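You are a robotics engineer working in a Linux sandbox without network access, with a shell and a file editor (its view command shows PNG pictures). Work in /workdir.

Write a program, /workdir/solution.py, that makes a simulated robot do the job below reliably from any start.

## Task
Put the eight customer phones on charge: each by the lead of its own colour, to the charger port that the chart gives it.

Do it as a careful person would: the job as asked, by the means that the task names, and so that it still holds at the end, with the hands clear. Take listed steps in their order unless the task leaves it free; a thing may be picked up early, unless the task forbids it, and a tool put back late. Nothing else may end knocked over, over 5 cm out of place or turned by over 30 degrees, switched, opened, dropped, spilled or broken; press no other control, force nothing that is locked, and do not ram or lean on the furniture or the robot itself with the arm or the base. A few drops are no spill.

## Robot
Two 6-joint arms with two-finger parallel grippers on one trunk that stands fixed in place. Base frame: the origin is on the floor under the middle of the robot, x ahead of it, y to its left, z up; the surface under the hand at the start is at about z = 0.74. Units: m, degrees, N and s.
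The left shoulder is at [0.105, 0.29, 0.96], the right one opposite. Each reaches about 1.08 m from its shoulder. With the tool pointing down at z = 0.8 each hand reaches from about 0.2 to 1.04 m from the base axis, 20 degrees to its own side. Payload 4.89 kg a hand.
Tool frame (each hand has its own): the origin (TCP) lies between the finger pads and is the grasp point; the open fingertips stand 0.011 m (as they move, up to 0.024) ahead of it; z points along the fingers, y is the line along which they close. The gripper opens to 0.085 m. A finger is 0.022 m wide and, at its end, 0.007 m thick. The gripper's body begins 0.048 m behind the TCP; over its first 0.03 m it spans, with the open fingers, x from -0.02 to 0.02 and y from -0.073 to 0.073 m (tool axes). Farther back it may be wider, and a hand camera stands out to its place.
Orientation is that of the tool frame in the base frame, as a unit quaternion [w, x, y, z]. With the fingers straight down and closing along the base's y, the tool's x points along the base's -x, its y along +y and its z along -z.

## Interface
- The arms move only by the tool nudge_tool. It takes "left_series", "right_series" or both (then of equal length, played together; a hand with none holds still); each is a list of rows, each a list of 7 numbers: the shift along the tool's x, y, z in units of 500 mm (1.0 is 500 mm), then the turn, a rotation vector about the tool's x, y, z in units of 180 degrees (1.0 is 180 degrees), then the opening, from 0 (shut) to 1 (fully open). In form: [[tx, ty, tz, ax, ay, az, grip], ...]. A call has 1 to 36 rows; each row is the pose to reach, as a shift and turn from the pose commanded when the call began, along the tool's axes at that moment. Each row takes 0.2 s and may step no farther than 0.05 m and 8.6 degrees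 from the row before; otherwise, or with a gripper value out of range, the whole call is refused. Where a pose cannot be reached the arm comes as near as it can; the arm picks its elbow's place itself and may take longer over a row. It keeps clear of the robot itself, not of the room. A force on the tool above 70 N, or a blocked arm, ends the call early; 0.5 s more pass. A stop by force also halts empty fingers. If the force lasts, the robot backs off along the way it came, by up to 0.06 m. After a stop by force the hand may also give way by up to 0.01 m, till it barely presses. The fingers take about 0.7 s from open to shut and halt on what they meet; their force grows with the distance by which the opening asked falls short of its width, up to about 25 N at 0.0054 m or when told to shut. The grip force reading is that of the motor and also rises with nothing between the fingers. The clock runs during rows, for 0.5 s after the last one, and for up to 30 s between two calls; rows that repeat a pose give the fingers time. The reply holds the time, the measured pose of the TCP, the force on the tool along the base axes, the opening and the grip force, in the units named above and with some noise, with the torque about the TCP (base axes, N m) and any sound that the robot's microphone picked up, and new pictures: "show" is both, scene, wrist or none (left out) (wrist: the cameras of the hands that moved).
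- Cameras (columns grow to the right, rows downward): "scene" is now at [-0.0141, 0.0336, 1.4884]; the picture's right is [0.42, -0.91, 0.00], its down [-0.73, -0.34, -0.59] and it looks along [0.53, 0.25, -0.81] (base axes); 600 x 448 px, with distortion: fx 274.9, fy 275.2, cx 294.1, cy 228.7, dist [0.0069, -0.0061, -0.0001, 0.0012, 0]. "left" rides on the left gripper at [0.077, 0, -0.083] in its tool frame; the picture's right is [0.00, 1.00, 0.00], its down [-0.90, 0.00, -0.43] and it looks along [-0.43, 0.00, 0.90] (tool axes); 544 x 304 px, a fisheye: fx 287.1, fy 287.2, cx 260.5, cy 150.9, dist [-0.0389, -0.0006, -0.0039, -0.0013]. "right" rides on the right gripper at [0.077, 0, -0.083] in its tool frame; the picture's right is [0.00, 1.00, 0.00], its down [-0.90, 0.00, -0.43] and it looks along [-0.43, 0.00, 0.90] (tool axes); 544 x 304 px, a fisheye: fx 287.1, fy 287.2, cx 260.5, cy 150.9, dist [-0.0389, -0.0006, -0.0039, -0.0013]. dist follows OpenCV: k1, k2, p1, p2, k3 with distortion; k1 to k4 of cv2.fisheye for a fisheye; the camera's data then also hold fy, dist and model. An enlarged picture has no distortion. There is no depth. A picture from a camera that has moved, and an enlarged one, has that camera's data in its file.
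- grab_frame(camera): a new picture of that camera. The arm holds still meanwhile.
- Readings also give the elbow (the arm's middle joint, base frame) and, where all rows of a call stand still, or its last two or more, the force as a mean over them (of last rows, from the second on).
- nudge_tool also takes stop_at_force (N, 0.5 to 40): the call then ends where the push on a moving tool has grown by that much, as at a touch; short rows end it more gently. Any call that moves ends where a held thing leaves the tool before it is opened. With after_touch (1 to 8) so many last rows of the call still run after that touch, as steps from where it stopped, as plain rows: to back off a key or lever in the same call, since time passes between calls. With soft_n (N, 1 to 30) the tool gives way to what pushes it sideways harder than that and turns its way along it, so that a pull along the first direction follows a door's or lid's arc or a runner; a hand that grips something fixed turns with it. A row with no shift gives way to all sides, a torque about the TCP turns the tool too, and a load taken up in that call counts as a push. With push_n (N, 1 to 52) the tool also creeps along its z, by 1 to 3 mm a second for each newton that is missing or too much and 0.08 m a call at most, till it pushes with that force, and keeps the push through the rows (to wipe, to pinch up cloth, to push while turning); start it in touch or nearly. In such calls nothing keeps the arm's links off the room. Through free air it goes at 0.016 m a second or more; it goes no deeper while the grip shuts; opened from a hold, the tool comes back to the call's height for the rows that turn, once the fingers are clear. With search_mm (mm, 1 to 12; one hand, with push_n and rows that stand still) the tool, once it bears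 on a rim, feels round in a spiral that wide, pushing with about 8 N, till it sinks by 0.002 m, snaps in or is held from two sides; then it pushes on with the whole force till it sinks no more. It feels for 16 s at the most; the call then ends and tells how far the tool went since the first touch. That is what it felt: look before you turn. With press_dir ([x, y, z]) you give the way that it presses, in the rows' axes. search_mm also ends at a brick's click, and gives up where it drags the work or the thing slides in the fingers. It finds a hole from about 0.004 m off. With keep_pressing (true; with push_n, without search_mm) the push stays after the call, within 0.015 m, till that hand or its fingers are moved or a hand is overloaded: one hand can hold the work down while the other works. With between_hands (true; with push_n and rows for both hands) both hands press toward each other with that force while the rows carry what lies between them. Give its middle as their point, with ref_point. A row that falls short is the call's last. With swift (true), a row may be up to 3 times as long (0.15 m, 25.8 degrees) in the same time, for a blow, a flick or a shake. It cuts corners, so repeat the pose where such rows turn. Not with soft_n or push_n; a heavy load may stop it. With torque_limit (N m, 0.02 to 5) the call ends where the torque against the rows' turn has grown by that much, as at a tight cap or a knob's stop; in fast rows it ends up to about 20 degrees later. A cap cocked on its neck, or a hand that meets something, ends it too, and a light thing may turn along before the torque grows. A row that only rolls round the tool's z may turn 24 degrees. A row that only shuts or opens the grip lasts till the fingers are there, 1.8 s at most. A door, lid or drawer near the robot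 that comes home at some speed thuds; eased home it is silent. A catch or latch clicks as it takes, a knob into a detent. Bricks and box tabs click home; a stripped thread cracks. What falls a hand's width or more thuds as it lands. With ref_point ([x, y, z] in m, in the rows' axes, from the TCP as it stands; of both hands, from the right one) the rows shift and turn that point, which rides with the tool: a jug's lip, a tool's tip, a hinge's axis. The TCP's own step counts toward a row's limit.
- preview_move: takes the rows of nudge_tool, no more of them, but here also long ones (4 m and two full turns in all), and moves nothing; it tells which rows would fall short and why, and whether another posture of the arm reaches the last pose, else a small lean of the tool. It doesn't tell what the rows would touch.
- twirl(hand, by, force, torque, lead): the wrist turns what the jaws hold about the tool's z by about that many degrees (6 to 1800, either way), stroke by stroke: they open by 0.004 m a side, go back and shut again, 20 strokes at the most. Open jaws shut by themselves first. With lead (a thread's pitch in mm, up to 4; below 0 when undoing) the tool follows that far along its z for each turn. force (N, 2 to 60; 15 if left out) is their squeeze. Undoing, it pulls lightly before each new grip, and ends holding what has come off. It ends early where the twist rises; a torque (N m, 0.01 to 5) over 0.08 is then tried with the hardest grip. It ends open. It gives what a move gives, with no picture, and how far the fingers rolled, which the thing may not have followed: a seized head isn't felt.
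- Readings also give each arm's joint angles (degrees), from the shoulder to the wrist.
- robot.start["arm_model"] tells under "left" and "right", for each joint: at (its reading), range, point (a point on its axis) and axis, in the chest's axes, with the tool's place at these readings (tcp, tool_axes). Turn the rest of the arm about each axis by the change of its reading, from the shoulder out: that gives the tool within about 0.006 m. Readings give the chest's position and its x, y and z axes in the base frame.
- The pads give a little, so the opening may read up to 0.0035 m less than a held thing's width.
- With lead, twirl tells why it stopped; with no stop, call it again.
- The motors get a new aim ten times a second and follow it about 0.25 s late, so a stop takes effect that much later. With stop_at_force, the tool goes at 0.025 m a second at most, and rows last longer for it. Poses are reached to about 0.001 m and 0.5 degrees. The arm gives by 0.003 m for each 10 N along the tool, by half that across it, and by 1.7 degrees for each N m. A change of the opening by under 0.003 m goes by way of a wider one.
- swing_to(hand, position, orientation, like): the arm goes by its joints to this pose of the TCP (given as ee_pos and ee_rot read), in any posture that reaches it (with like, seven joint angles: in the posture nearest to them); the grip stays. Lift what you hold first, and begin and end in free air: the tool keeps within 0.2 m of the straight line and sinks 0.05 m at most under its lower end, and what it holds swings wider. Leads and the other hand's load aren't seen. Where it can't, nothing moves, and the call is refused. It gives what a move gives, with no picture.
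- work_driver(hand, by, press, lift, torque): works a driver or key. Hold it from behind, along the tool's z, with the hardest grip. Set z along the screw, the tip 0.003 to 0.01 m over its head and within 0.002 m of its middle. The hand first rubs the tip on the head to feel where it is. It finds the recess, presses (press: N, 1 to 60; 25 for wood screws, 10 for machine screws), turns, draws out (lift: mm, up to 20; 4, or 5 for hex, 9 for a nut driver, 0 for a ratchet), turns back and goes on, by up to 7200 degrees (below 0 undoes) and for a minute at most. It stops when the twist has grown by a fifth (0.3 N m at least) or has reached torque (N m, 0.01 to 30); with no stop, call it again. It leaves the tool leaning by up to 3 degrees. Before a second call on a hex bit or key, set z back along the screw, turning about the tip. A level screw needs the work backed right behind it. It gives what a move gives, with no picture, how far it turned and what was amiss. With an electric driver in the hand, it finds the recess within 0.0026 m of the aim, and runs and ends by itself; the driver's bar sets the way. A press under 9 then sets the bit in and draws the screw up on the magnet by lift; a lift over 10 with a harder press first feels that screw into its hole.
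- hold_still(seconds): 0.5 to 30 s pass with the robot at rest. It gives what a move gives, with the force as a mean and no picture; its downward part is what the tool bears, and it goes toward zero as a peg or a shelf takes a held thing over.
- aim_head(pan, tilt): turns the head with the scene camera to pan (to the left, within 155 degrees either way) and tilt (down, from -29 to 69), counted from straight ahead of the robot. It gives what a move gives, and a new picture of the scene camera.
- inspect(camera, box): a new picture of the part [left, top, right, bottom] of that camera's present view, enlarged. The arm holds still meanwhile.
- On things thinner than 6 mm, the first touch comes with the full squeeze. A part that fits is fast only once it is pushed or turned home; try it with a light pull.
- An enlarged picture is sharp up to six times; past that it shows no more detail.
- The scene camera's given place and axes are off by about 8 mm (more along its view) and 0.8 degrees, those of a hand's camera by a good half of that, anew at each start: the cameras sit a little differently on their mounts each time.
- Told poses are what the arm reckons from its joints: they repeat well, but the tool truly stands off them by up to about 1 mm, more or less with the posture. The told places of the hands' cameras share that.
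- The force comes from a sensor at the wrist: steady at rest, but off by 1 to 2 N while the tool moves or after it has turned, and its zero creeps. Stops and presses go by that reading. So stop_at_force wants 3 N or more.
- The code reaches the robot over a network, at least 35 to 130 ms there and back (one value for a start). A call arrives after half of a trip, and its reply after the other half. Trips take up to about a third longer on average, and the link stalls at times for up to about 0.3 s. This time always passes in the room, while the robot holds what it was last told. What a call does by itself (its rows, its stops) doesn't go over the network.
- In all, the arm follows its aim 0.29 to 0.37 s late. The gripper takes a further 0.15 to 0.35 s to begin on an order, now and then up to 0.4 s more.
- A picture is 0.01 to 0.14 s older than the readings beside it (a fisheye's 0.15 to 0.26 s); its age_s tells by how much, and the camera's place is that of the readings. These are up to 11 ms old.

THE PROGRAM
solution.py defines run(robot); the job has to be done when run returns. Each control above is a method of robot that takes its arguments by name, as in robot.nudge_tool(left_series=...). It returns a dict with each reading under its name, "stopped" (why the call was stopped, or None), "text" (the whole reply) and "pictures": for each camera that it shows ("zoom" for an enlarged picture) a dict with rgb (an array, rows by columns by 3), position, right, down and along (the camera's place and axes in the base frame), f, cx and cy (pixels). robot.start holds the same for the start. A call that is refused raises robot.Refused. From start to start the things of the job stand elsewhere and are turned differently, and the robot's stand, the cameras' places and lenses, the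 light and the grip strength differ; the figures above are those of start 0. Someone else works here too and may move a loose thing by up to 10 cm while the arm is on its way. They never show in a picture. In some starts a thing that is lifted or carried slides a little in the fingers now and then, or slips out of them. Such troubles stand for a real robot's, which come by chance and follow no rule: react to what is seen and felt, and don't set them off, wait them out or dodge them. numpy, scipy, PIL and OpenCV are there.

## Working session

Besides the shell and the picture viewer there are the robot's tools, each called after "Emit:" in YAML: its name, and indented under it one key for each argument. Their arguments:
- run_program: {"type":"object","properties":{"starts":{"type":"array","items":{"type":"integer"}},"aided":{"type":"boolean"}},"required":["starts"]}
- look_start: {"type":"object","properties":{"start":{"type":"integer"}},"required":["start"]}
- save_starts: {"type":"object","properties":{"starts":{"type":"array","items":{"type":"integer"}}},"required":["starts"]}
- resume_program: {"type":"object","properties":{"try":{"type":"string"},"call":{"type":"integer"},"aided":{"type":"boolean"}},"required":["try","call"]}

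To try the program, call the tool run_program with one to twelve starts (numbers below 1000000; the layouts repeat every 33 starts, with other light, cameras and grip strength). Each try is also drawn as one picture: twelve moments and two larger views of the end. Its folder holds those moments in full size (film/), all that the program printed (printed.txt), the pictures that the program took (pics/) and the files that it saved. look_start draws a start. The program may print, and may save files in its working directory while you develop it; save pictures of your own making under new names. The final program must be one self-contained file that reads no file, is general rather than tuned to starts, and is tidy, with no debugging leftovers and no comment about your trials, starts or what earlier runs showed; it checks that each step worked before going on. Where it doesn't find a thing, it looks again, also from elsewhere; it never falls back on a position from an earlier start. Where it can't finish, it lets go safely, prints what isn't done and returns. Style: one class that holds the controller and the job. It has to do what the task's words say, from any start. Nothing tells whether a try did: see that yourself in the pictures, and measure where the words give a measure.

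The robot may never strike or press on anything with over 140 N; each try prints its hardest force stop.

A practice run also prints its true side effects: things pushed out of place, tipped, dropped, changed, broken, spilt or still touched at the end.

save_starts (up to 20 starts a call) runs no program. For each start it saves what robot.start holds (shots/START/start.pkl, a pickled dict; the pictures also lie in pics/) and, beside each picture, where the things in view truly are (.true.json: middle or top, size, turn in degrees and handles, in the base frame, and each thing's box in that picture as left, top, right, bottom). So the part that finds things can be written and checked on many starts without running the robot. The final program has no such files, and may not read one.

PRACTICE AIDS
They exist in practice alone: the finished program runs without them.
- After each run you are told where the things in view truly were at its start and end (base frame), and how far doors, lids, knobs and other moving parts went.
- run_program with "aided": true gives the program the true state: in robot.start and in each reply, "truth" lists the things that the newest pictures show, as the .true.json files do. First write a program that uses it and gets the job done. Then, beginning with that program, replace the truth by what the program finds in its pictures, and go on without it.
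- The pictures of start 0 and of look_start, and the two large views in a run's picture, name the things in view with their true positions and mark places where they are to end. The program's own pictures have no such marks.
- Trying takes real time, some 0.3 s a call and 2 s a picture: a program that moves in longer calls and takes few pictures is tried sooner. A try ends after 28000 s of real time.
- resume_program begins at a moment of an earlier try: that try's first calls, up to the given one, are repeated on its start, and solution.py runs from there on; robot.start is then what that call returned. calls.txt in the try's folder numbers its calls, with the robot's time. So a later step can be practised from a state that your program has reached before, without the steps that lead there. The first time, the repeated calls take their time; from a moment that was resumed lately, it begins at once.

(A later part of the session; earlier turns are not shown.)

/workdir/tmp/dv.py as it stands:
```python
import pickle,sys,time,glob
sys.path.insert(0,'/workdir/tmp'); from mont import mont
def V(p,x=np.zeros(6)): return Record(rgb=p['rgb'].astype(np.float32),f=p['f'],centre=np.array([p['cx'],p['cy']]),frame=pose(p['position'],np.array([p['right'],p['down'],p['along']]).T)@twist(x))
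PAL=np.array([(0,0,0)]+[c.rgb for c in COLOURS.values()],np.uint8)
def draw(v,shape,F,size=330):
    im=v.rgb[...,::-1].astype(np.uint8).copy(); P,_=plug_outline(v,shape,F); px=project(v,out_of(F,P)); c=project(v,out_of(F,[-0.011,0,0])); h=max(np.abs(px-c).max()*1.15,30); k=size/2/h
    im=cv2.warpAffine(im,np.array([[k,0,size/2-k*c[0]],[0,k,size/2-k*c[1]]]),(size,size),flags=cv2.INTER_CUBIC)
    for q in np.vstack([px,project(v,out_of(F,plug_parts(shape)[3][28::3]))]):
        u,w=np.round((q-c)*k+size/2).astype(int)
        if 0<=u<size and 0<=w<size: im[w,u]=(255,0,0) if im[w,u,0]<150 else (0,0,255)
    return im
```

```bash
cd /workdir && cat src/b_vis.py src/c_plug.py; cat tmp/env.py
```

```text
# ---------------------------------------------------------------- pictures

def project(view, points):
    local = into(view.frame, points)
    return view.centre + view.f * local[..., :2] / np.maximum(local[..., 2:], 0.005)


def on_level(view, pixels, height):
    """Where the rays through these pixels meet a level plane."""
    flat = (np.asarray(pixels, float) - view.centre) / view.f
    rays = np.concatenate([flat, np.ones_like(flat[..., :1])], -1) @ view.frame[:3, :3].T
    return view.frame[:3, 3] + rays * (height - view.frame[2, 3]) / np.minimum(rays[..., 2:], -0.01)


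def pixels_per_mm(view, point):
    return view.f * MM / max(into(view.frame, point)[2], 0.03)


def sample(image, pixels, outside=0.0):
    """The image's values at pixel positions of any shape."""
    flat = np.asarray(pixels, np.float32).reshape(-1, 2)
    padded = np.resize(flat, (-(-len(flat) // 512), 512, 2))
    values = cv2.remap(image, padded, None, cv2.INTER_LINEAR, borderValue=(outside,) * 4)
    return values.reshape(-1, *image.shape[2:])[:len(flat)].reshape(
        np.shape(pixels)[:-1] + image.shape[2:])


def in_picture(view, pixels, margin=2):
    size = np.array(view.rgb.shape[1::-1])
    return ((pixels > margin) & (pixels < size - 1 - margin)).all(-1)


def tint(rgb):
    """Logarithmic colour: red against green, blue against green, and brightness."""
    log = np.log(np.asarray(rgb, np.float32) + 8)
    return np.stack([log[..., 0] - log[..., 1], log[..., 2] - log[..., 1], log.mean(-1)], -1)


def find_station(view):
    """The station's rough pose: a grey box on bare wood with a row of gaudy phones behind."""
    colours = tint(cv2.GaussianBlur(view.rgb, (0, 0), 1.0))
    desk = project(view, grid(np.linspace(0.4, 0.6, 20), np.linspace(-0.3, 0.5, 40), [DESK_HEIGHT]))
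    off = colours - np.median(sample(colours, desk[in_picture(view, desk)]), 0)
    unlike_wood = np.linalg.norm(off[..., :2], axis=-1)
    unlike_grey = np.linalg.norm(off[..., :2] + tint(WOOD)[:2], axis=-1)
    along = np.linspace(-0.12, 0.12, 25)
    features = (
        (np.clip(-off[..., 2] / 0.6, 0, 1), grid([-0.026], along, [0.008, 0.025, 0.055])),
        (np.clip((unlike_wood - unlike_grey) / 0.2, 0, 1), grid([-0.015, 0.015], along, [0.062])),
        (np.clip(np.minimum(unlike_wood, unlike_grey) / 0.4, 0, 1),
         grid([0.078, 0.11], along, [0.12, 0.14])),
        (np.clip(1 - unlike_wood / 0.3, 0, 1), grid([-0.045, -0.06], along, [0.0])),
        (np.clip(1 - unlike_wood / 0.3, 0, 1), grid([-0.026], [-0.15, 0.145], [0.02, 0.04, 0.06])))
    places = grid(np.arange(0.35, 0.9, 0.005), np.arange(-0.2, 0.55, 0.005), [DESK_HEIGHT])
    best, found = 0.0, None
    for yaw in range(-12, 13, 3):
        score = sum(sample(image.astype(np.float32),
                           project(view, places[:, None] + points @ turned(yaw).T)).mean(1)
                    for image, points in features) / len(features)
        if score.max() > best:
            best, found = score.max(), pose(places[score.argmax()], turned(yaw))
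    return found, best


def lens_pixel(lens, ray):
    """The pixel of a camera's plain picture that looks along a ray in the camera's axes."""
    side = np.hypot(*ray[:2]) + 1e-9
    radius = side / ray[2]
    if "fisheye" in lens.get("model", ""):
        angle = np.arctan2(side, ray[2])
        radius = angle * np.polyval([*lens["dist"][::-1], 1], angle ** 2)
    return np.array([lens["cx"], lens["cy"]]) + lens["f"] * radius * ray[:2] / side


def view_of(picture):
    told = pose(picture["position"], np.array([picture[k] for k in ("right", "down", "along")]).T)
    return Record(rgb=np.asarray(picture["rgb"], np.float32), f=picture["f"], told=told, frame=told,
                  centre=np.array([picture["cx"], picture["cy"]]))


def name_colours(view, points, slack):
    """Which of the eight colours is at each of eight points, and the worst mismatch."""
    wanted = tint([colour.rgb for colour in COLOURS.values()])
    tints = tint(cv2.GaussianBlur(view.rgb, (0, 0), 1.0))
    steps = np.linspace(-slack, slack, 21) / MM * pixels_per_mm(view, points.mean(0))
    answers = []
    for seen in sample(tints, project(view, points) + grid(steps, steps)[:, None]):
        unlike = np.linalg.norm(
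            ((seen - seen.mean(0))[:, None] - (wanted - wanted.mean(0))) * [1, 1, 0.5], axis=-1)
        pairs = linear_sum_assignment(unlike ** 2)
        answers.append((unlike[pairs].max(), [list(COLOURS)[k] for k in pairs[1]]))
    return min(answers)[::-1]


def hidden_pixels(view, solids):
    """Where these solids, given by their corners, hide the desk, or where the desk has ended."""
    hidden = np.zeros(view.rgb.shape[:2], np.uint8)
    for corners in solids:
        if into(view.frame, corners)[:, 2].max() > 0.02:
            cv2.fillConvexPoly(hidden, cv2.convexHull(project(view, corners).astype(np.int32)), 1)
    spots = on_level(view, np.dstack(np.indices(hidden.shape)[::-1]), 0.0)
    return (cv2.dilate(hidden, np.ones((5, 5))) > 0) | (box_distance(spots, [DESK]) > MM)


def find_lamps(view, height):
    """The pixels of all small bright green dots."""
    size = view.f * 0.0028 / np.linalg.norm(
        on_level(view, np.array(view.rgb.shape[1::-1]) / 2, height) - view.frame[:3, 3])
    reach = int(max(5, size * 1.2))
    smooth = cv2.GaussianBlur(view.rgb, (0, 0), reach / 5)
    green = smooth[..., 1] - (smooth[..., 0] + smooth[..., 2]) / 2
    kernel = np.ones((2 * reach + 1,) * 2, np.uint8)
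    dots = cv2.morphologyEx(green, cv2.MORPH_TOPHAT, kernel)
    found = []
    for row, col in zip(*np.nonzero((dots == cv2.dilate(dots, kernel)) & (dots > 12) & (green > 8))):
        patch = dots[max(row - reach, 0):row + reach + 1, max(col - reach, 0):col + reach + 1]
        if patch.shape != kernel.shape:
            continue
        patch = np.clip(patch - 0.4 * dots[row, col], 0, None)
        if not (patch[[0, -1]].any() or patch[:, [0, -1]].any()):
            found.append(np.array(ndimage.center_of_mass(patch))[::-1] + [col - reach, row - reach])
    return np.array(found).reshape(-1, 2)


def match_lamp_row(view, pixels, rough):
    """The station's pose from a picture that shows all eight lamps, or None."""
    points = on_level(view, pixels, rough[2, 3] + LAMPS[0, 2])
    for first, last in product(points, points):
        row = first - last
        if abs(np.linalg.norm(row) - 0.21) < 0.012 and unit(row) @ rough[:3, 1] > 0.9:
            if cKDTree(points).query(np.linspace(first, last, 8))[0].max() < 0.003:
                rot = spin(2, np.arctan2(-row[0], row[1]))
                return pose((first + last) / 2 - rot @ LAMPS.mean(0), rot)
    return None


def match_lamps(view, pixels, station):
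    """The lamps that lie near the found dots, and these dots."""
    gap, nearest = cKDTree(LAMPS).query(
        into(station, on_level(view, pixels, station[2, 3] + LAMPS[0, 2])))
    return LAMPS[nearest[gap < 0.012]], pixels[gap < 0.012]


def adjust(sightings, station):
    """The station's pose and the camera's offset on its mount that best explain the lamps."""
    def solution(x):
        return station @ pose(x[:3] * MM, turned(x[3])), twist(x[4:] * np.repeat([0.003, 0.005], 3))

    def misses(x):
        place, mount = solution(x)
        return np.concatenate([0.1 * x[4:]] + [
            (project(Record(f=view.f, centre=view.centre, frame=view.told @ mount),
                     out_of(place, lamps)) - pixels).ravel()
            / pixels_per_mm(view, out_of(station, lamps.mean(0)))
            for view, lamps, pixels in sightings])

    fit = least_squares(misses, np.zeros(10), loss="soft_l1", f_scale=0.3)
    return *solution(fit.x), np.median(abs(fit.fun[6:]))


def colour_table():
    """Sample tints, taken against the wood, with their labels: 0 for the background."""
    def light(rgb):
        return (np.array(rgb, float) / 255) ** 2.2

    wood, rows = light(WOOD), []
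    for shade in (0.08, 0.15, 0.3, 0.5, 0.7, 1.0, 1.4):
        rows += [(0, shade * (light(rgb) + sheen)) for sheen in (0, 0.06)
                 for rgb in (WOOD, (160, 112, 76), (160, 124, 78), (138, 100, 76))]
    rows += [(0, light(np.array(cast) * grey)) for grey in (8, 20, 35, 55, 80, 105)
             for cast in ((1, 1, 1), (0.92, 1, 1.15), (1.15, 1, 0.88))]
    for label, (name, colour) in enumerate(COLOURS.items(), 1):
        fringe, *shares = (0.08, 0.3, 0.6, 1) if name == "white" else (0.25, 0.7, 1)
        rows += [(0, shade * (fringe * light(colour.rgb) + (1 - fringe) * wood)) for shade in (0.6, 1)]
        rows += [(label, shade * (share * light(colour.rgb) + (1 - share) * wood + sheen))
                 for shade, share, sheen in product((0.35, 0.5, 0.7, 1, 1.4), shares, (0, 0.05))]
    tints = tint(255 * np.array([value for _, value in rows]) ** (1 / 2.2)) - tint(WOOD)
    cells = grid(*[np.arange(-TINT_CELLS, TINT_CELLS) + 0.5] * 3) * TINT_STEP
    nearest = cKDTree(tints * [1, 1, 0.5]).query(cells * [1, 1, 0.5])[1]
    return np.array([label for label, _ in rows], np.uint8)[nearest].reshape((2 * TINT_CELLS,) * 3)


TINT_CELLS, TINT_STEP = 40, np.array([0.04, 0.04, 0.06])


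def label_colours(view, table, wood):
    """For each pixel the number of its lead colour, from 1, or 0."""
    tints = tint(cv2.GaussianBlur(view.rgb, (0, 0), 0.8))
    for reach in (0.3, 0.2, 0.15):
        like = np.linalg.norm(tints[..., :2] - wood[:2], axis=-1) < reach
        like &= tints[..., 2] > np.percentile(tints[..., 2], 75) - 0.7
        if like.mean() < 0.02:
            return np.zeros(like.shape, np.uint8)
        wood = np.median(tints[like], 0)
    small = cv2.resize(np.dstack([(tints - wood) * like[..., None], like]).astype(np.float32),
                       (32, 32), interpolation=cv2.INTER_AREA)
    small = cv2.GaussianBlur(small, (0, 0), 2.5)
    tints -= wood + cv2.resize(small[..., :3] / (small[..., 3:] + 0.01), like.shape[::-1])
    cells = np.clip(np.floor(tints / TINT_STEP) + TINT_CELLS, 0, 2 * TINT_CELLS - 1).astype(int)
    return cv2.medianBlur(table[cells[..., 0], cells[..., 1], cells[..., 2]], 3)


def colour_mask(view, label, point):
    """1 where the picture shows that colour, with soft edges at the scale of the point."""
    per_mm = pixels_per_mm(view, point)
    kernel = cv2.getStructuringElement(cv2.MORPH_ELLIPSE, (2 * round(1.2 * per_mm) + 1,) * 2)
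    mask = cv2.morphologyEx((view.labels == label).astype(np.uint8), cv2.MORPH_CLOSE, kernel)
    mask = np.where(view.hidden, 0.4, mask * (view.labels > 0))
    return cv2.GaussianBlur(mask.astype(np.float32), (0, 0), 0.6 * per_mm)


def ring(x, width, thick, corner):
    """Points round a rounded rectangle that stands across the plug at x."""
    angle = np.radians(np.arange(0, 360, 90)[:, None] + np.linspace(0.01, 89.99, 7)).ravel()
    cos, sin = np.cos(angle), np.sin(angle)
    return np.stack([np.full_like(cos, x), np.sign(cos) * (width / 2 - corner) + corner * cos,
                     np.sign(sin) * (thick / 2 - corner) + corner * sin], -1)


def plug_parts(shape):
    """The corner points of the body, the sleeve, the first bit of cable and the metal tip."""
    def rod(*stations):
        return np.vstack([ring(x, 2 * r, 2 * r, r) for x, r in stations])

    bevel, end = 0.5 * MM, -shape.length - SLEEVE.length
    body = np.vstack([ring(x, shape.width - 2 * cut, shape.thick - 2 * cut, shape.round - cut)
                      for x, cut in ((0, bevel), (-bevel, 0),
                                     (bevel - shape.length, 0), (-shape.length, bevel))])
    return (body, rod((-shape.length, SLEEVE.wide), (end, SLEEVE.narrow)),
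            rod((end + MM, 2 * CABLE_RADIUS), (end - 8 * MM, 2 * CABLE_RADIUS)),
            np.vstack([ring(x, *shape.tip[1:]) for x in (0, shape.tip[0])]))


def about_middle(frames, shape, six):
    """Plug poses shifted along their own axes and turned about the middle of the body."""
    return frames @ pose([-shape.length / 2, 0, 0]) @ twist(six) @ pose([shape.length / 2, 0, 0])


def plug_outline(view, shape, frame):
    """Points of the plug (own frame) on its coloured outline, and outward normals in pixels."""
    parts = plug_parts(shape)
    pixels = [project(view, out_of(frame, part)).astype(np.float32) for part in parts]
    hulls = [cv2.convexHull(part, returnPoints=False)[:, 0] for part in pixels]
    eye = into(frame, view.frame[:3, 3])
    per_mm = pixels_per_mm(view, frame[:3, 3])
    points, normals = [], []
    for own, others in ((0, (1, 2, 3) if eye[0] > 0 else (1, 2)), (1, (0, 2))):
        loop = np.append(hulls[own], hulls[own][0])
        sides = np.diff(pixels[own][loop], axis=0)
        run = np.append(0, np.cumsum(np.linalg.norm(sides, axis=1)))
        marks = np.arange(0.01, run[-1], 0.7 * per_mm)
        spots = np.stack([np.interp(marks, run, c) for c in parts[own][loop].T], -1)
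        free = np.array([all(cv2.pointPolygonTest(pixels[k][hulls[k]], tuple(p), True) < -0.4 * per_mm
                             for k in others) for p in project(view, out_of(frame, spots))])
        points.append(spots[free])
        normals.append(unit(sides[np.searchsorted(run, marks[free]) - 1][:, ::-1] * [1, -1]))
    return np.vstack(points), np.vstack(normals)


def plug_likeness(views, masks, shape, frames):
    """How well plug poses match the masks of its colour: 1 at best."""
    score, place, axis = 0.0, frames[:, :3, 3], frames[:, :3, 0]
    for view, mask in zip(views, masks):
        rim = max(1.1, 2.2 / pixels_per_mm(view, place[0])) * MM
        sight = unit(place - view.frame[:3, 3])
        across = unit(np.cross(axis, sight))

        def reach(way):
            return (abs((way * frames[:, :3, 1]).sum(1)) * (shape.width / 2 - shape.round)
                    + abs((way * frames[:, :3, 2]).sum(1)) * (shape.thick / 2 - shape.round)
                    + shape.round)

        half, slant = reach(across), np.minimum(abs((axis * sight).sum(1)), 0.9)
        end = (reach(np.cross(axis, across)) * slant + rim) / np.sqrt(1 - slant ** 2)
        rear, zero = -shape.length, 0 * half
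        stations = np.linspace(-MM, rear + MM, 5)
        inner = [(x + zero, s * (half - MM)) for x in stations for s in (-1, -0.5, 0.5, 1)]
        inner += [(rear - x * MM + zero, zero) for x in (3, 5, 7, 9, 11)]
        outer = [(x + zero, s * (half + rim)) for x in stations for s in (-1, 1)]
        outer += [(end + shape.pale * shape.tip[0], s * half) for s in (-0.6, -0.2, 0.2, 0.6)]
        outer += [(end + MM, s * (half - 0.5 * MM)) for s in (-1, 1)]
        outer += [(rear - end - x * MM, s * (SLEEVE.wide + rim) + zero)
                  for x in (0, 1.5, 4) for s in (-1, 1)]
        for sign, spots in ((1, inner), (-1, outer)):
            points = np.array([place + x[:, None] * axis + y[:, None] * across for x, y in spots])
            score = score + sign * sample(mask, project(view, points)).mean(0)
    return score / len(views)


def search_plug(views, masks, shape, guess, spread, random):
    """The best matching pose near a guess; spread is along and about the plug's own axes."""
    best, body = guess[None], plug_parts(shape)[0][::3]
    for scale in (1.0, 0.7, 0.5, 0.35, 0.25, 0.17, 0.1, 0.05):
        tries = np.vstack([best, about_middle(best[random.integers(len(best), size=1200)], shape,
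                                              random.normal(size=(1200, 6)) * spread * scale)])
        lowest = carried(tries, body)[..., 2].min(1)
        score = (plug_likeness(views, masks, shape, tries) - 0.25 * tries[:, 2, 0] ** 2
                 - np.maximum(-30 * (lowest + MM), np.minimum(4 * abs(lowest), 0.06)))
        best = tries[np.argsort(-score)[:25]]
    return best[0], score.max()


def spot_plugs(view, label, shape, random):
    """The likeliest poses of such a plug on the desk, each with its likeness."""
    middle = on_level(view, np.array(view.labels.shape[::-1]) / 2, 0.0)
    mask, per_mm = colour_mask(view, label, middle), pixels_per_mm(view, middle)
    depth = cv2.distanceTransform((mask > 0.5).astype(np.uint8), cv2.DIST_L2, 5) / per_mm
    pixels = np.argwhere((depth > 3) & (depth > cv2.dilate(depth, np.ones((5, 5))) - 0.7))[:, ::-1]
    if not len(pixels):
        return []
    places = on_level(view, random.permutation(pixels)[:300], 5 * MM)
    rots = turned(np.arange(0, 360, 15)[:, None], 0, np.array([0, 90])).reshape(-1, 3, 3)
    frames = (pose(places[:, None], rots) @ pose([shape.length / 2, 0, 0])).reshape(-1, 4, 4)
    score, found = plug_likeness([view], [mask], shape, frames), []
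    while len(found) < 3 and score.max() > 0.4:
        plug, likeness = search_plug([view], [mask], shape, frames[score.argmax()],
                                     np.array([2 * MM, MM, MM, 0.1, 0.07, 0.07]), random)
        yaw, _, roll = Rotation.from_matrix(plug[:3, :3]).as_euler("ZYX", degrees=True)
        middle = on_level(view, project(view, out_of(plug, [-shape.length / 2, 0, 0])), 5 * MM)
        found.append((likeness, pose(middle, turned(yaw, 0, 90 * round(roll / 90)))
                      @ pose([shape.length / 2, 0, 0])))
        for spot in (places[score.argmax() // len(rots)], middle):
            score[np.repeat(np.linalg.norm(places - spot, axis=1), len(rots)) < 0.016] = 0
    return found


def edge_offsets(view, pixels, normals, reach):
    """For each outline point, how far out the nearest strong edge lies and how strong it is."""
    steps = np.arange(-reach - 2, reach + 2.1, 0.5)
    along = normals[:, ::-1] * [1, -1]
    lines = pixels[:, None] + steps[:, None] * normals[:, None]
    profile = sum(sample(view.rgb, lines + s * along[:, None]) for s in (-1.5, 0, 1.5)) / 3
    slope = ndimage.gaussian_filter1d(profile, 1.8, axis=1, order=1)
    grey = slope.mean(-1, keepdims=True)
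    strength = np.linalg.norm(grey + 2 * (slope - grey), axis=-1)
    peaks = (strength[:, 1:-1] >= strength[:, :-2]) & (strength[:, 1:-1] > strength[:, 2:])
    pick = 1 + (peaks * np.sqrt(strength[:, 1:-1]) * np.exp(-(steps[1:-1] / reach) ** 2)).argmax(1)
    before, at, after = (strength[np.arange(len(pick)), pick + k] for k in (-1, 0, 1))
    fine = np.clip((after - before) / np.maximum(2 * at - before - after, 1e-6) / 2, -1, 1)
    return steps[pick] + 0.5 * fine, at * peaks.any(1)


def fit_plug(views, shape, guess, spread, reaches=(1.5, 0.9, 0.5, 0.35)):
    """Draws the plug's outline onto the edges. Gives the pose and the share that lies on one."""
    def placed(six):
        return about_middle(guess, shape, six[:6] * spread)

    def misses(unknowns):
        frame, slack = placed(unknowns), 0.12 * unknowns[6:].reshape(-1, 2)
        return np.concatenate([
            (((project(view, out_of(frame, points)) - edge) / per_mm + shift) * normals).sum(1)
            for view, shift, (points, edge, normals, per_mm) in zip(views, slack, seen)])

    eye = np.eye(6 + 2 * len(views))
    unknowns = 0 * eye[0]
    for reach in reaches:
        seen, weights, frame = [], [], placed(unknowns)
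        for view in views:
            points, normals = plug_outline(view, shape, frame)
            pixels = project(view, out_of(frame, points))
            per_mm = pixels_per_mm(view, frame[:3, 3])
            offset, strength = edge_offsets(view, pixels, normals, max(reach * per_mm, 2.0))
            seen.append((points, pixels + offset[:, None] * normals, normals, per_mm))
            weights.append(np.minimum(strength / 4, 1) * in_picture(view, pixels, reach * per_mm + 3))
        weights = np.concatenate(weights)
        for _ in range(4):
            miss = misses(unknowns)
            slopes = np.stack([misses(unknowns + 0.01 * e) - miss for e in eye], 1) / 0.01
            trust = slopes.T * weights / (1 + (miss / (0.2 * reach)) ** 2) / 0.15 ** 2
            unknowns = unknowns - np.linalg.solve(trust @ slopes + eye, trust @ miss + unknowns)
    return placed(unknowns), np.mean(np.exp(-(misses(unknowns) / 0.2) ** 2) * (weights > 0.3))


def measure_plug(views, label, shape, guess, random):
    """The pose of a plug that lies near the guess, and the share of its outline that is seen."""
    masks = [colour_mask(view, label, guess[:3, 3]) for view in views]
    spread = np.array([5 * MM, 5 * MM, 5 * MM, 0.5, 0.2, 0.25])
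    rough, likeness = max(
        (search_plug(views, masks, shape, about_middle(guess, shape, [0, 0, 0, 0, 0, turn]),
                     spread * wider, random) for turn, wider in ((0, 1), (0, 2.5), (np.pi, 1.5))),
        key=lambda found: found[1])
    if likeness < 0.5:
        return rough, 0.0
    return max((fit_plug(views, shape, rough @ pose(rot=turned(roll=roll)), spread)
                for roll in (0, -25, 25, -50, 50, 90)), key=lambda found: found[1])


import glob,sys,pickle,zlib,time
exec(compile(''.join(open(f).read() for f in sorted(glob.glob('/workdir/src/[a-y]_*.py'))),'/workdir/tmp/all.py','exec'))
exec(open('/workdir/tmp/dv.py').read())
np.set_printoptions(suppress=True,linewidth=200)
def LV(d,n):
    v=Record(**pickle.loads(zlib.decompress(open(glob.glob(f'/workdir/runs/{d}/v{n:03d}.pkz')[0],'rb').read()))); v.rgb=v.rgb.astype(np.float32); return v
def E(F): return '(%.1f %.1f %.1f | %.0f %.0f %.0f)' % (*F[:3, 3] * 1000, *(Rotation.from_matrix(F[:3, :3] @ turned(0, 0.001)).as_euler('ZYX', degrees=True)))
def BGR(v,t=''):
    im=v.rgb[...,::-1].astype(np.uint8).copy(); cv2.putText(im,str(t),(5,22),0,.8,(0,255,0),2); return im
```

```bash
cd /workdir && grep -v adjust runs/009_start5/log.txt | cut -c1-420 | sed -n 10,140p
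```

```text
[14 19 40] calibrated left (528.0 303.7 740.5 | 0.0 0.0 0.0) (2.8 -0.0 -6.8 | 0.2 0.1 -0.1)
[15 21 42]   mv l 7 (-134.1 7.4 299.7 | 30 16 -11) err [-0.3 -0.9 -0.2] F [ 0.9 -0.9 -0.4] w 85.1 
[16 21 44] survey [-0.19  0.    0.  ] 8
[16 21 44] ===== red charger
[17 23 47]   mv l 6 (-79.8 212.6 299.7 | 36 12 2) err [-0.4 -0.1 -0.9] F [ 0.4 -0.3 -1.6] w 85.1 
[18 23 49] survey [-0.09  0.21  0.  ] 9
[19 26 51]   mv l 9 (216.1 214.7 305.0 | 31 10 10) err [ 0.1 -1.1  1.6] F [ 0.1  0.3 -1.6] w 85.1 
[20 26 54] survey [0.19 0.21 0.  ] 10
[20 26 54]  spotted v10 w17 0.90(222.9 205.7 5.0 | -75 0 0) 0.92(258.9 218.3 5.0 | -73 0 90)
[20 26 54]  spotted v10 w13 0.89(258.5 219.1 5.0 | -74 0 -0) 0.66(189.0 307.8 5.0 | 115 0 90) 0.52(250.8 255.2 5.0 | 89 0 90)
[20 26 54] line up red charger (222.9 205.7 5.0 | -75 0 0)
[21 29 57]   mv l 10 (159.0 185.3 88.2 | 96 -8 5) err [-0.8  1.  -0.2] F [ 1.5  0.3 -3.8] w 40.7 
[23 30 60]   mv l 3 (219.7 219.5 74.3 | 104 -0 -0) err [ 0.1  1.  -0. ] F [ 1.5 -0.5 -4.2] w 30.8 
[24 30 63] measured [11, 12] (223.3 205.7 4.3 | -75 -1 1) 0.92
[24 30 63] GRIP left direct 0 slope 90 side 1 width 17 open 31 crowd -0.01 short 0.8 bank 1 cost 8.1
[25 32 64]   mv l 2 (219.0 218.6 40.6 | 105 1 -1) err [-0.4  0.1  0.3] F [ 2.  -0.5 -3.9] w 30.8 
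[26 33 67]   mv l 4 (219.2 218.7 25.1 | 105 1 -1) err [-0.2  0.2  0.8] F [ 1.9 -0.3 -4. ] w 30.8 
[27 34 69]   mv l 1 (219.2 218.7 25.0 | 105 1 -1) err [ 0.   0.  -0.1] F [ 1.9 -0.2 -4.2] w 17.2 
[27 34 69] lay out
[29 45 99]   mv l 43 (-144.3 -18.6 34.6 | 60 0 -0) err [-0.9 -0.  -0. ] F [ 1.5 -0.1 -2.5] w 17.2 
[30 46 103]   mv l 3 (-143.2 -18.6 25.3 | 60 -0 -0) err [ 0.2 -0.   0.7] F [ 0.8 -0.1 -1.5] w 17.2 
[31 48 107]   mv l 1 (-143.2 -18.6 24.9 | 60 -0 -0) err [ 0.2 -0.   0.3] F [ 1.3 -0.3 -2.4] w 31.2 
[32 49 108]   mv l 3 (-143.5 -18.7 74.7 | 60 -0 -0) err [-0.1 -0.1  0.1] F [ 1.4 -0.2 -3. ] w 31.2 
[33 51 111]   mv l 7 (-97.8 -17.0 301.0 | 66 12 -3) err [ 0.9 -1.6  0.2] F [ 0.9 -0.9 -2.8] w 84.7 
[34 51 112] survey [-0.15 -0.03  0.  ] 13
[34 51 112]  spotted v13 w17 0.94(-147.9 -29.6 5.0 | -113 0 0) 0.51(-135.9 7.0 5.0 | 87 0 90)
[34 51 113]  spotted v13 w13 0.51(-135.9 6.1 5.0 | 88 -0 90) 0.64(-150.6 -27.7 5.0 | -120 0 0)
[34 51 113] line up red charger (-147.9 -29.6 5.0 | -113 0 0)
[35 54 115]   mv l 9 (-182.2 98.7 52.0 | 67 43 5) err [ 0.3  0.1 -0.6] F [ 0.1 -1.6 -1.3] w 40.7 
[37 55 120]   mv l 4 (-127.5 19.7 59.9 | 67 55 -0) err [-0.7 -0.   0.1] F [ 0.1 -1.5 -0.9] w 30.8 
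[38 55 122] measured [14, 15] (-148.8 -29.5 4.2 | -114 7 1) 0.96
[38 55 122] GRIP left direct 1 slope 35 side 1 width 17 open 31 crowd -0.01 short 0.0 bank 1 cost 0.4
[39 57 123]   mv l 2 (-139.0 -6.5 41.8 | 64 48 -2) err [-0.2 -0.1  0.1] F [ 0.3 -0.9 -1.5] w 30.4 
[40 58 124]   mv l 4 (-139.3 -6.6 25.7 | 64 48 -2) err [-0.5 -0.2 -0. ] F [ 0.4 -1.6 -0.9] w 30.4 
[41 60 126]   mv l 1 (-139.3 -6.6 25.7 | 64 48 -2) err [-0.5 -0.2 -0. ] F [ 0.5 -1.8 -1. ] w 16.7 
[42 66 142]   mv l 27 (-48.0 74.6 107.7 | -0 -35 -0) err [ 0.4 -0.4  0.2] F [0.8 0.2 0.1] w 17.2 
[43 66 145] hold v16 (-0.6 0.0 -0.1 | 0.4 -2.0 -0.3) [0.72 0.55 0.37 0.46 0.33]
[44 68 148]   mv l 4 (-19.5 74.5 99.2 | 1 -37 -0) err [-0.1 -0.5 -0.1] F [ 1.2  0.2 -0.2] w 17.2 
[45 70 153]   mv l 12 (-19.1 75.0 90.1 | 1 -37 -0) err [ 0.3 -0.  13.8] F [ 2.3 -0.2 -0.1] w 17.2 stopped in row 9 (left hand): the force on the tool changed by as much as was asked; the commanded pose now lies on the row's line, as far along as the tool got stopped in row 9 (left hand): the force on the tool changed by as much as was asked; the commanded pose now lies on the row's line, as far along as the tool got
[46 71 157]   mv l 2 (-19.8 74.9 97.8 | 1 -37 -0) err [-0.4 -0.1  0.5] F [0.3 0.1 0.3] w 17.2 
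[47 83 187]   mv l 3 (-21.7 76.3 89.4 | 0 -41 -1) err [-2.3  1.3 -7.9] F [ 0.1 -0.9  1.7] w 17.2 stopped in row 3 (left hand): it sank and bears again, or is held from two sides; the commanded pose is now the measured one the left tool went since the first touch: [-0.0015, 0.0012, -0.0049] stopped in row 3 (left hand): it sank and bears again, or is held from two sides; the commanded pose is now the measured one
[47 83 187] PUSH False (-2.4 -1.1 0.7 | 0.4 3.7 0.2)
[48 85 191]   mv l 5 (-48.1 75.0 106.4 | 0 -35 -0) err [ 0.3  0.  -1.1] F [ 0.1  0.3 -0.2] w 17.2 
[49 85 193] hold v17 (0.4 0.3 -0.1 | -1.9 -1.7 0.7) [0.69 0.47 0.52 0.45 0.35]
[50 86 196]   mv l 4 (-20.5 75.7 99.9 | -2 -39 1) err [-0.3  0.1  0.8] F [0.2 0.3 0.4] w 17.2 
[51 89 201]   mv l 12 (-20.2 75.8 89.4 | -2 -39 1) err [ 0.   0.2 13.3] F [ 2.4 -0.4  0.4] w 17.2 stopped in row 9 (left hand): the force on the tool changed by as much as was asked; the commanded pose now lies on the row's line, as far along as the tool got stopped in row 9 (left hand): the force on the tool changed by as much as was asked; the commanded pose now lies on the row's line, as far along as the tool got
[52 90 204]   mv l 2 (-20.0 76.0 96.9 | -2 -39 0) err [ 0.2  0.4 -0.2] F [ 0.2 -0.3 -0.5] w 17.2 
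[53 95 213]   mv l 3 (-21.0 75.7 88.7 | -2 -40 1) err [-0.8  0.1 -8.4] F [ 0.7 -0.7  1.7] w 16.7 stopped in row 3 (left hand): it sank and bears again, or is held from two sides; the commanded pose is now the measured one the left tool went since the first touch: [-0.0007, -0.0002, -0.0052] stopped in row 3 (left hand): it sank and bears again, or is held from two sides; the commanded pose is now the measured one
[53 95 213] PUSH False (-1.3 -0.4 -0.0 | -0.1 1.9 -0.6)
[54 96 217]   mv l 5 (-48.4 75.4 107.2 | 0 -35 -0) err [-0.   0.4 -0.3] F [-0.5  0.1  0.3] w 16.7 
[55 96 219] hold v18 (-0.0 0.0 -0.2 | -0.5 -0.2 -0.2) [0.68 0.59 0.44 0.46 0.34]
[56 98 222]   mv l 4 (-20.1 76.3 99.2 | -1 -39 -0) err [0.4 0.4 0.2] F [ 0.  -0.7  0. ] w 16.7 
[57 100 228]   mv l 12 (-20.5 76.2 88.6 | -2 -39 0) err [-0.   0.3 12.6] F [ 1.6 -0.6  0.4] w 16.7 stopped in row 10 (left hand): the force on the tool changed by as much as was asked; the commanded pose now lies on the row's line, as far along as the tool got heard: snap stopped in row 10 (left hand): the force on the tool changed by as much as was asked; the commanded pose now lies on the row's line, as far along a
[57 100 228] PUSH True (-0.7 -0.3 -0.1 | -0.1 0.4 0.1)
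[58 102 231]   mv l 1 (-20.7 76.1 88.8 | -2 -39 0) err [-0.2 -0.1  0.2] F [-0.4 -0.6  1.5] w 24.9 
[59 103 233]   mv l 2 (-45.4 77.2 119.2 | -2 -39 -0) err [ 0.4  0.2 -0.4] F [ 0.2  0.4 -0.4] w 25.3 
[59 103 233] DONE red charger
[60 103 234] ===== red phone
[61 105 236]   mv l 8 (-147.9 85.9 300.6 | 3 13 6) err [0.6 0.9 0.3] F [-1.5  0.1 -0.6] w 84.7 
[62 105 238] survey [-0.18  0.04  0.  ] 20
[62 105 238]  spotted v20 w13 0.96(-185.0 21.2 5.0 | -172 0 0)
[62 105 238] line up red phone (-185.0 21.2 5.0 | -172 0 0)
[63 108 239]   mv l 7 (-129.1 118.5 59.5 | 9 46 0) err [-0.3 -0.5 -0.2] F [-2.3 -0.2 -0.1] w 36.7 
[65 109 243]   mv l 4 (-135.7 27.7 65.4 | 8 48 0) err [-0.8 -0.5  0.6] F [-2.4 -0.1 -0.3] w 26.8 
[66 109 244] measured [21, 22] (-184.3 21.2 4.6 | -169 9 -10) 0.92
[66 109 244] GRIP left direct 1 slope 42 side 1 width 13 open 27 crowd -0.01 short 0.0 bank -10 cost 0.8
[67 111 246]   mv l 3 (-160.3 22.8 44.5 | 18 38 10) err [ 0.7  0.2 -0.4] F [-1.7  0.1 -0.7] w 26.8 
[68 112 246]   mv l 4 (-161.4 22.3 28.6 | 18 38 10) err [-0.4 -0.3 -0.3] F [-2.1 -0.4 -0.5] w 26.8 
[69 114 248]   mv l 1 (-161.4 22.3 28.6 | 18 38 10) err [-0.4 -0.3 -0.3] F [-2.3 -0.4 -0.6] w 13.2 
[70 118 258]   mv l 18 (109.4 68.2 187.2 | 90 -42 -0) err [-0.6 -0.4 -0.1] F [ 0.6  1.1 -5.9] w 13.2 
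[71 118 260] hold v23 (0.1 -0.1 0.2 | 1.6 -3.8 -0.6) [0.63 0.46 0.43 0.42 0.54]
[72 119 263]   mv l 4 (110.1 96.1 175.4 | 92 -46 -1) err [-0.4 -0.9  0.3] F [ 0.9  1.2 -5.6] w 13.2 
[73 121 267]   mv l 11 (111.3 96.2 171.7 | 93 -46 -1) err [ 0.8 -0.8 17.6] F [-0.4  0.5  1.9] w 13.2 stopped in row 7 (left hand): the force on the tool changed by as much as was asked; the commanded pose now lies on the row's line, as far along as the tool got stopped in row 7 (left hand): the force on the tool changed by as much as was asked; the commanded pose now lies on the row's line, as far along as the tool g
[74 122 269]   mv l 1 (108.9 97.8 172.7 | 92 -46 -1) err [-1.6  0.8 -0.4] F [-0.3  0.2 -0.2] w 13.2 
[75 127 276]   mv l 3 (110.8 96.2 163.3 | 92 -51 -1) err [ 0.3 -0.8 -9.8] F [-0.8  0.2  0.6] w 13.2 stopped in row 3 (left hand): it sank and bears again, or is held from two sides; the commanded pose is now the measured one the left tool went since the first touch: [-0.0002, -0.0003, -0.0073] heard: snap stopped in row 3 (left hand): it sank and bears again, or is held from two sides; the commanded pose is now the m
[75 127 276] PUSH True (0.6 0.3 -1.4 | 0.2 5.3 -0.1)
[76 128 277]   mv l 1 (110.8 96.2 163.3 | 92 -51 -1) err [0. 0. 0.] F [ 0.   0.4 -0.2] w 21.1 
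[77 129 279]   mv l 2 (111.5 65.4 188.4 | 92 -51 -1) err [ 0.3  0.3 -0. ] F [-0.2  0.7 -0.8] w 21.1 
[77 129 279] DONE red phone
[78 129 280] ===== blue charger
[78 129 280]  spotted v10 w17 0.96(117.7 218.3 5.0 | -103 0 -0) 0.92(153.0 208.0 5.0 | -101 0 90)
[78 129 280]  spotted v10 w13 0.96(152.9 208.3 5.0 | -102 0 0) 0.67(115.3 219.9 5.0 | -107 0 0) 0.52(157.8 244.1 5.0 | 93 0 90)
[78 129 280]  spotted v9 w17 0.83(114.3 217.4 5.0 | -111 0 0)
[78 129 280]  spotted v9 w13 0.70(113.5 219.1 5.0 | -109 0 0)
[78 129 280] line up blue charger (117.7 218.3 5.0 | -103 0 -0)
[79 133 283]   mv l 14 (175.7 206.3 89.0 | 86 -4 -1) err [ 0.1  0.1 -1. ] F [-0.6 -1.1  1.5] w 41.1 
[81 135 287]   mv l 6 (121.0 231.2 74.4 | 77 -0 0) err [0.4 0.1 0.1] F [-1.2 -1.2  1.7] w 31.2 
[82 135 289] measured [25, 26] (117.2 218.7 4.4 | -99 -1 -0) 0.93
[83 143 296]   mv l 34 (117.9 220.8 75.4 | -99 11 -0) err [ 0.  -0.1  0.4] F [-3.5 -0.5  9.9] w 31.2 
[84 143 298] measured [25, 26, 27] (117.2 219.2 3.7 | -99 -1 -0) 0.94
[84 143 298] GRIP left direct 0 slope 102 side -1 width 17 open 31 crowd -0.01 short 1.0 bank -0 cost 9.6
[85 144 299]   mv l 2 (119.3 226.8 42.2 | -99 11 -0) err [ 0.6 -0.6  0.5] F [-3.8 -0.5  9.7] w 31.2 
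[86 146 300]   mv l 4 (118.0 227.6 25.7 | -99 12 -0) err [-0.7  0.2  0. ] F [-3.5 -0.1  9.4] w 31.2 
[87 147 302]   mv l 1 (118.1 227.6 25.8 | -99 12 -0) err [-0.6  0.2  0.1] F [-3.7 -0.5  9.3] w 16.7 
[87 147 302] lay out
[89 158 323]   mv l 42 (-234.0 -143.1 35.2 | -120 12 0) err [ 1.9 -0.1 -1.4] F [-4.  -0.5 10. ] w 16.7 
[90 159 325]   mv l 2 (-235.9 -142.4 27.1 | -120 12 0) err [-0.   0.6  0.5] F [-3.2  0.1 10.3] w 16.7 
[91 161 326]   mv l 1 (-235.5 -142.6 26.9 | -120 12 0) err [0.4 0.4 0.3] F [-3.7 -0.4 10. ] w 31.2 
[92 162 327]   mv l 3 (-239.0 -148.3 75.8 | -120 12 0) err [ 0.2  0.4 -0.1] F [-4.  -0.3  9.3] w 31.2 
[93 164 330]   mv l 7 (-226.0 -175.1 303.4 | -123 10 10) err [0.2 1.1 0.5] F [-3.6  0.   9.4] w 85.1 
[94 164 331] survey [-0.24 -0.15  0.  ] 28
[94 164 331]  spotted v28 w17 0.96(-238.7 -149.7 5.0 | -112 0 0) 0.47(-227.5 -112.4 5.0 | 88 0 90)
[94 164 331]  spotted v28 w13 0.72(-236.3 -149.2 5.0 | -109 0 0) 0.48(-221.5 -116.4 5.0 | 47 0 90)
[94 164 331] line up blue charger (-238.7 -149.7 5.0 | -112 0 0)
[95 168 334]   mv l 14 (-273.1 -154.1 105.5 | -47 -4 -20) err [ 0.3 -0.8 -0.6] F [-2.7 -1.7  8.6] w 40.7 
[97 172 339]   mv l 17 (-218.1 -99.6 60.4 | 68 55 0) err [0.1 0.5 0.6] F [-2.9 -2.8  3.4] w 30.8 
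[98 172 341] measured [29, 30] (-238.6 -150.4 3.4 | -112 10 1) 0.95
[98 172 341] GRIP left direct 1 slope 35 side 1 width 17 open 31 crowd -0.01 short 0.0 bank 1 cost 0.7
[99 173 342]   mv l 2 (-230.1 -128.1 42.2 | 66 45 -2) err [-0.3  0.  -0. ] F [-2.4 -2.3  3.3] w 30.8 
[100 175 343]   mv l 4 (-230.0 -128.2 26.3 | 66 45 -2) err [-0.2 -0.1  0.1] F [-2.6 -2.6  3.6] w 30.8 
[101 176 344]   mv l 1 (-230.0 -128.2 26.4 | 66 45 -2) err [-0.2 -0.1  0.2] F [-2.3 -2.7  3.9] w 17.2 
[102 183 357]   mv l 29 (-48.8 105.6 107.1 | 0 -35 0) err [-0.4  0.6 -0.4] F [-1.6 -0.9  5.4] w 17.2 
[103 183 359] hold v31 (-0.1 0.0 0.1 | -2.0 -1.8 -0.3) [0.65 0.46 0.47 0.39 0.43]
[104 185 363]   mv l 4 (-18.9 106.0 99.9 | -1 -37 -1) err [0.2 0.2 0. ] F [-1.1 -0.8  4.9] w 17.2 
[105 187 369]   mv l 12 (-18.7 106.0 87.6 | -1 -37 -1) err [ 0.4  0.2 10.7] F [ 1.5 -0.5  0.6] w 17.2 stopped in row 11 (left hand): the force on the tool changed by as much as was asked; the commanded pose now lies on the row's line, as far along as the tool got heard: snap stopped in row 11 (left hand): the force on the tool changed by as much as was asked; the commanded pose now lies on the row's line, as far alon
[105 187 369] PUSH True (1.1 -0.1 -0.6 | -0.1 0.4 0.3)
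[106 189 372]   mv l 1 (-19.2 105.9 87.5 | -1 -37 -1) err [-0.5 -0.1 -0.1] F [-0.6  0.4 -0.1] w 24.9 
[107 190 373]   mv l 2 (-43.4 106.7 118.7 | -1 -37 -1) err [-0.5 -0.4 -0.8] F [ 0.1  0.3 -0.5] w 25.3 
[107 190 373] DONE blue charger
[108 190 374] ===== blue phone
[109 193 377]   mv l 14 (-132.5 9.5 296.7 | -73 20 8) err [-0.7 -0.5  0.5] F [-1.9  0.7  2.5] w 85.1 
[110 193 378] survey [-0.17  0.04  0.  ] 33
[110 193 378]  spotted v33 w13 0.94(-107.5 -18.6 5.0 | -136 0 0)
[110 193 378] line up blue phone (-107.5 -18.6 5.0 | -136 0 0)
[111 196 380]   mv l 8 (-153.9 32.8 86.3 | -118 1 -3) err [ 0.5 -1.3 -0.7] F [-2.5 -0.1  5.2] w 37.6 
[113 197 383]   mv l 4 (-98.2 -9.3 75.0 | -136 0 -0) err [-0.2  0.2  0.1] F [-3.   0.3  5. ] w 27.5 
[114 197 385] measured [34, 35] (-106.9 -18.0 4.2 | -136 15 -11) 0.85
[114 197 385] GRIP left direct 0 slope 80 side -1 width 13 open 27 crowd -0.01 short 0.0 bank -11 cost 7.9
[115 199 386]   mv l 2 (-97.1 -11.8 45.2 | -134 5 -8) err [-0.3  0.5  0.1] F [-2.9 -0.1  5.3] w 27.5 
[116 200 388]   mv l 4 (-96.9 -11.7 29.1 | -134 5 -8) err [-0.1  0.6  0. ] F [-3.3  0.4  5.4] w 27.5 
[117 201 390]   mv l 1 (-96.9 -11.7 29.2 | -134 5 -8) err [-0.1  0.6  0.1] F [-3.   0.4  5.4] w 13.2 
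```

```bash
cd /workdir && ls runs/009_start5 runs/009_start5/film | head -100; cat tmp/dv.py
```

```text
runs/009_start5:
calls.txt
film
film.png
log.txt
marks.pkl
pics
printed.txt
solution.py
state016.pkz
state060.pkz
state078.pkz
state108.pkz
v001.pkz
v002.pkz
v003.pkz
v004.pkz
v005.pkz
v006.pkz
v007.pkz
v008.pkz
v009.pkz
v010.pkz
v011.pkz
v012.pkz
v013.pkz
v014.pkz
v015.pkz
v016.pkz
v017.pkz
v018.pkz
v019.pkz
v020.pkz
v021.pkz
v022.pkz
v023.pkz
v024.pkz
v025.pkz
v026.pkz
v027.pkz
v028.pkz
v029.pkz
v030.pkz
v031.pkz
v032.pkz
v033.pkz
v034.pkz
v035.pkz
v036.pkz
v037.pkz
v038.pkz
v039.pkz
v040.pkz
v041.pkz
v042.pkz
v043.pkz
v044.pkz
v045.pkz
v046.pkz
v047.pkz
v048.pkz
v049.pkz
v050.pkz
v051.pkz
v052.pkz
v053.pkz
v054.pkz
v055.pkz
v056.pkz
v057.pkz
v058.pkz
v059.pkz
v060.pkz
v061.pkz
v062.pkz
v063.pkz
v064.pkz

runs/009_start5/film:
00_0s.png
01_19s.png
02_40s.png
03_66s.png
04_89s.png
05_108s.png
06_128s.png
07_153s.png
08_183s.png
09_229s.png
10_282s.png
11_314s.png
import pickle,sys,time,glob
sys.path.insert(0,'/workdir/tmp'); from mont import mont
def V(p,x=np.zeros(6)): return Record(rgb=p['rgb'].astype(np.float32),f=p['f'],centre=np.array([p['cx'],p['cy']]),frame=pose(p['position'],np.array([p['right'],p['down'],p['along']]).T)@twist(x))
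PAL=np.array([(0,0,0)]+[c.rgb for c in COLOURS.values()],np.uint8)
def draw(v,shape,F,size=330):
    im=v.rgb[...,::-1].astype(np.uint8).copy(); P,_=plug_outline(v,shape,F); px=project(v,out_of(F,P)); c=project(v,out_of(F,[-0.011,0,0])); h=max(np.abs(px-c).max()*1.15,30); k=size/2/h
    im=cv2.warpAffine(im,np.array([[k,0,size/2-k*c[0]],[0,k,size/2-k*c[1]]]),(size,size),flags=cv2.INTER_CUBIC)
    for q in np.vstack([px,project(v,out_of(F,plug_parts(shape)[3][28::3]))]):
        u,w=np.round((q-c)*k+size/2).astype(int)
        if 0<=u<size and 0<=w<size: im[w,u]=(255,0,0) if im[w,u,0]<150 else (0,0,255)
    return im
```

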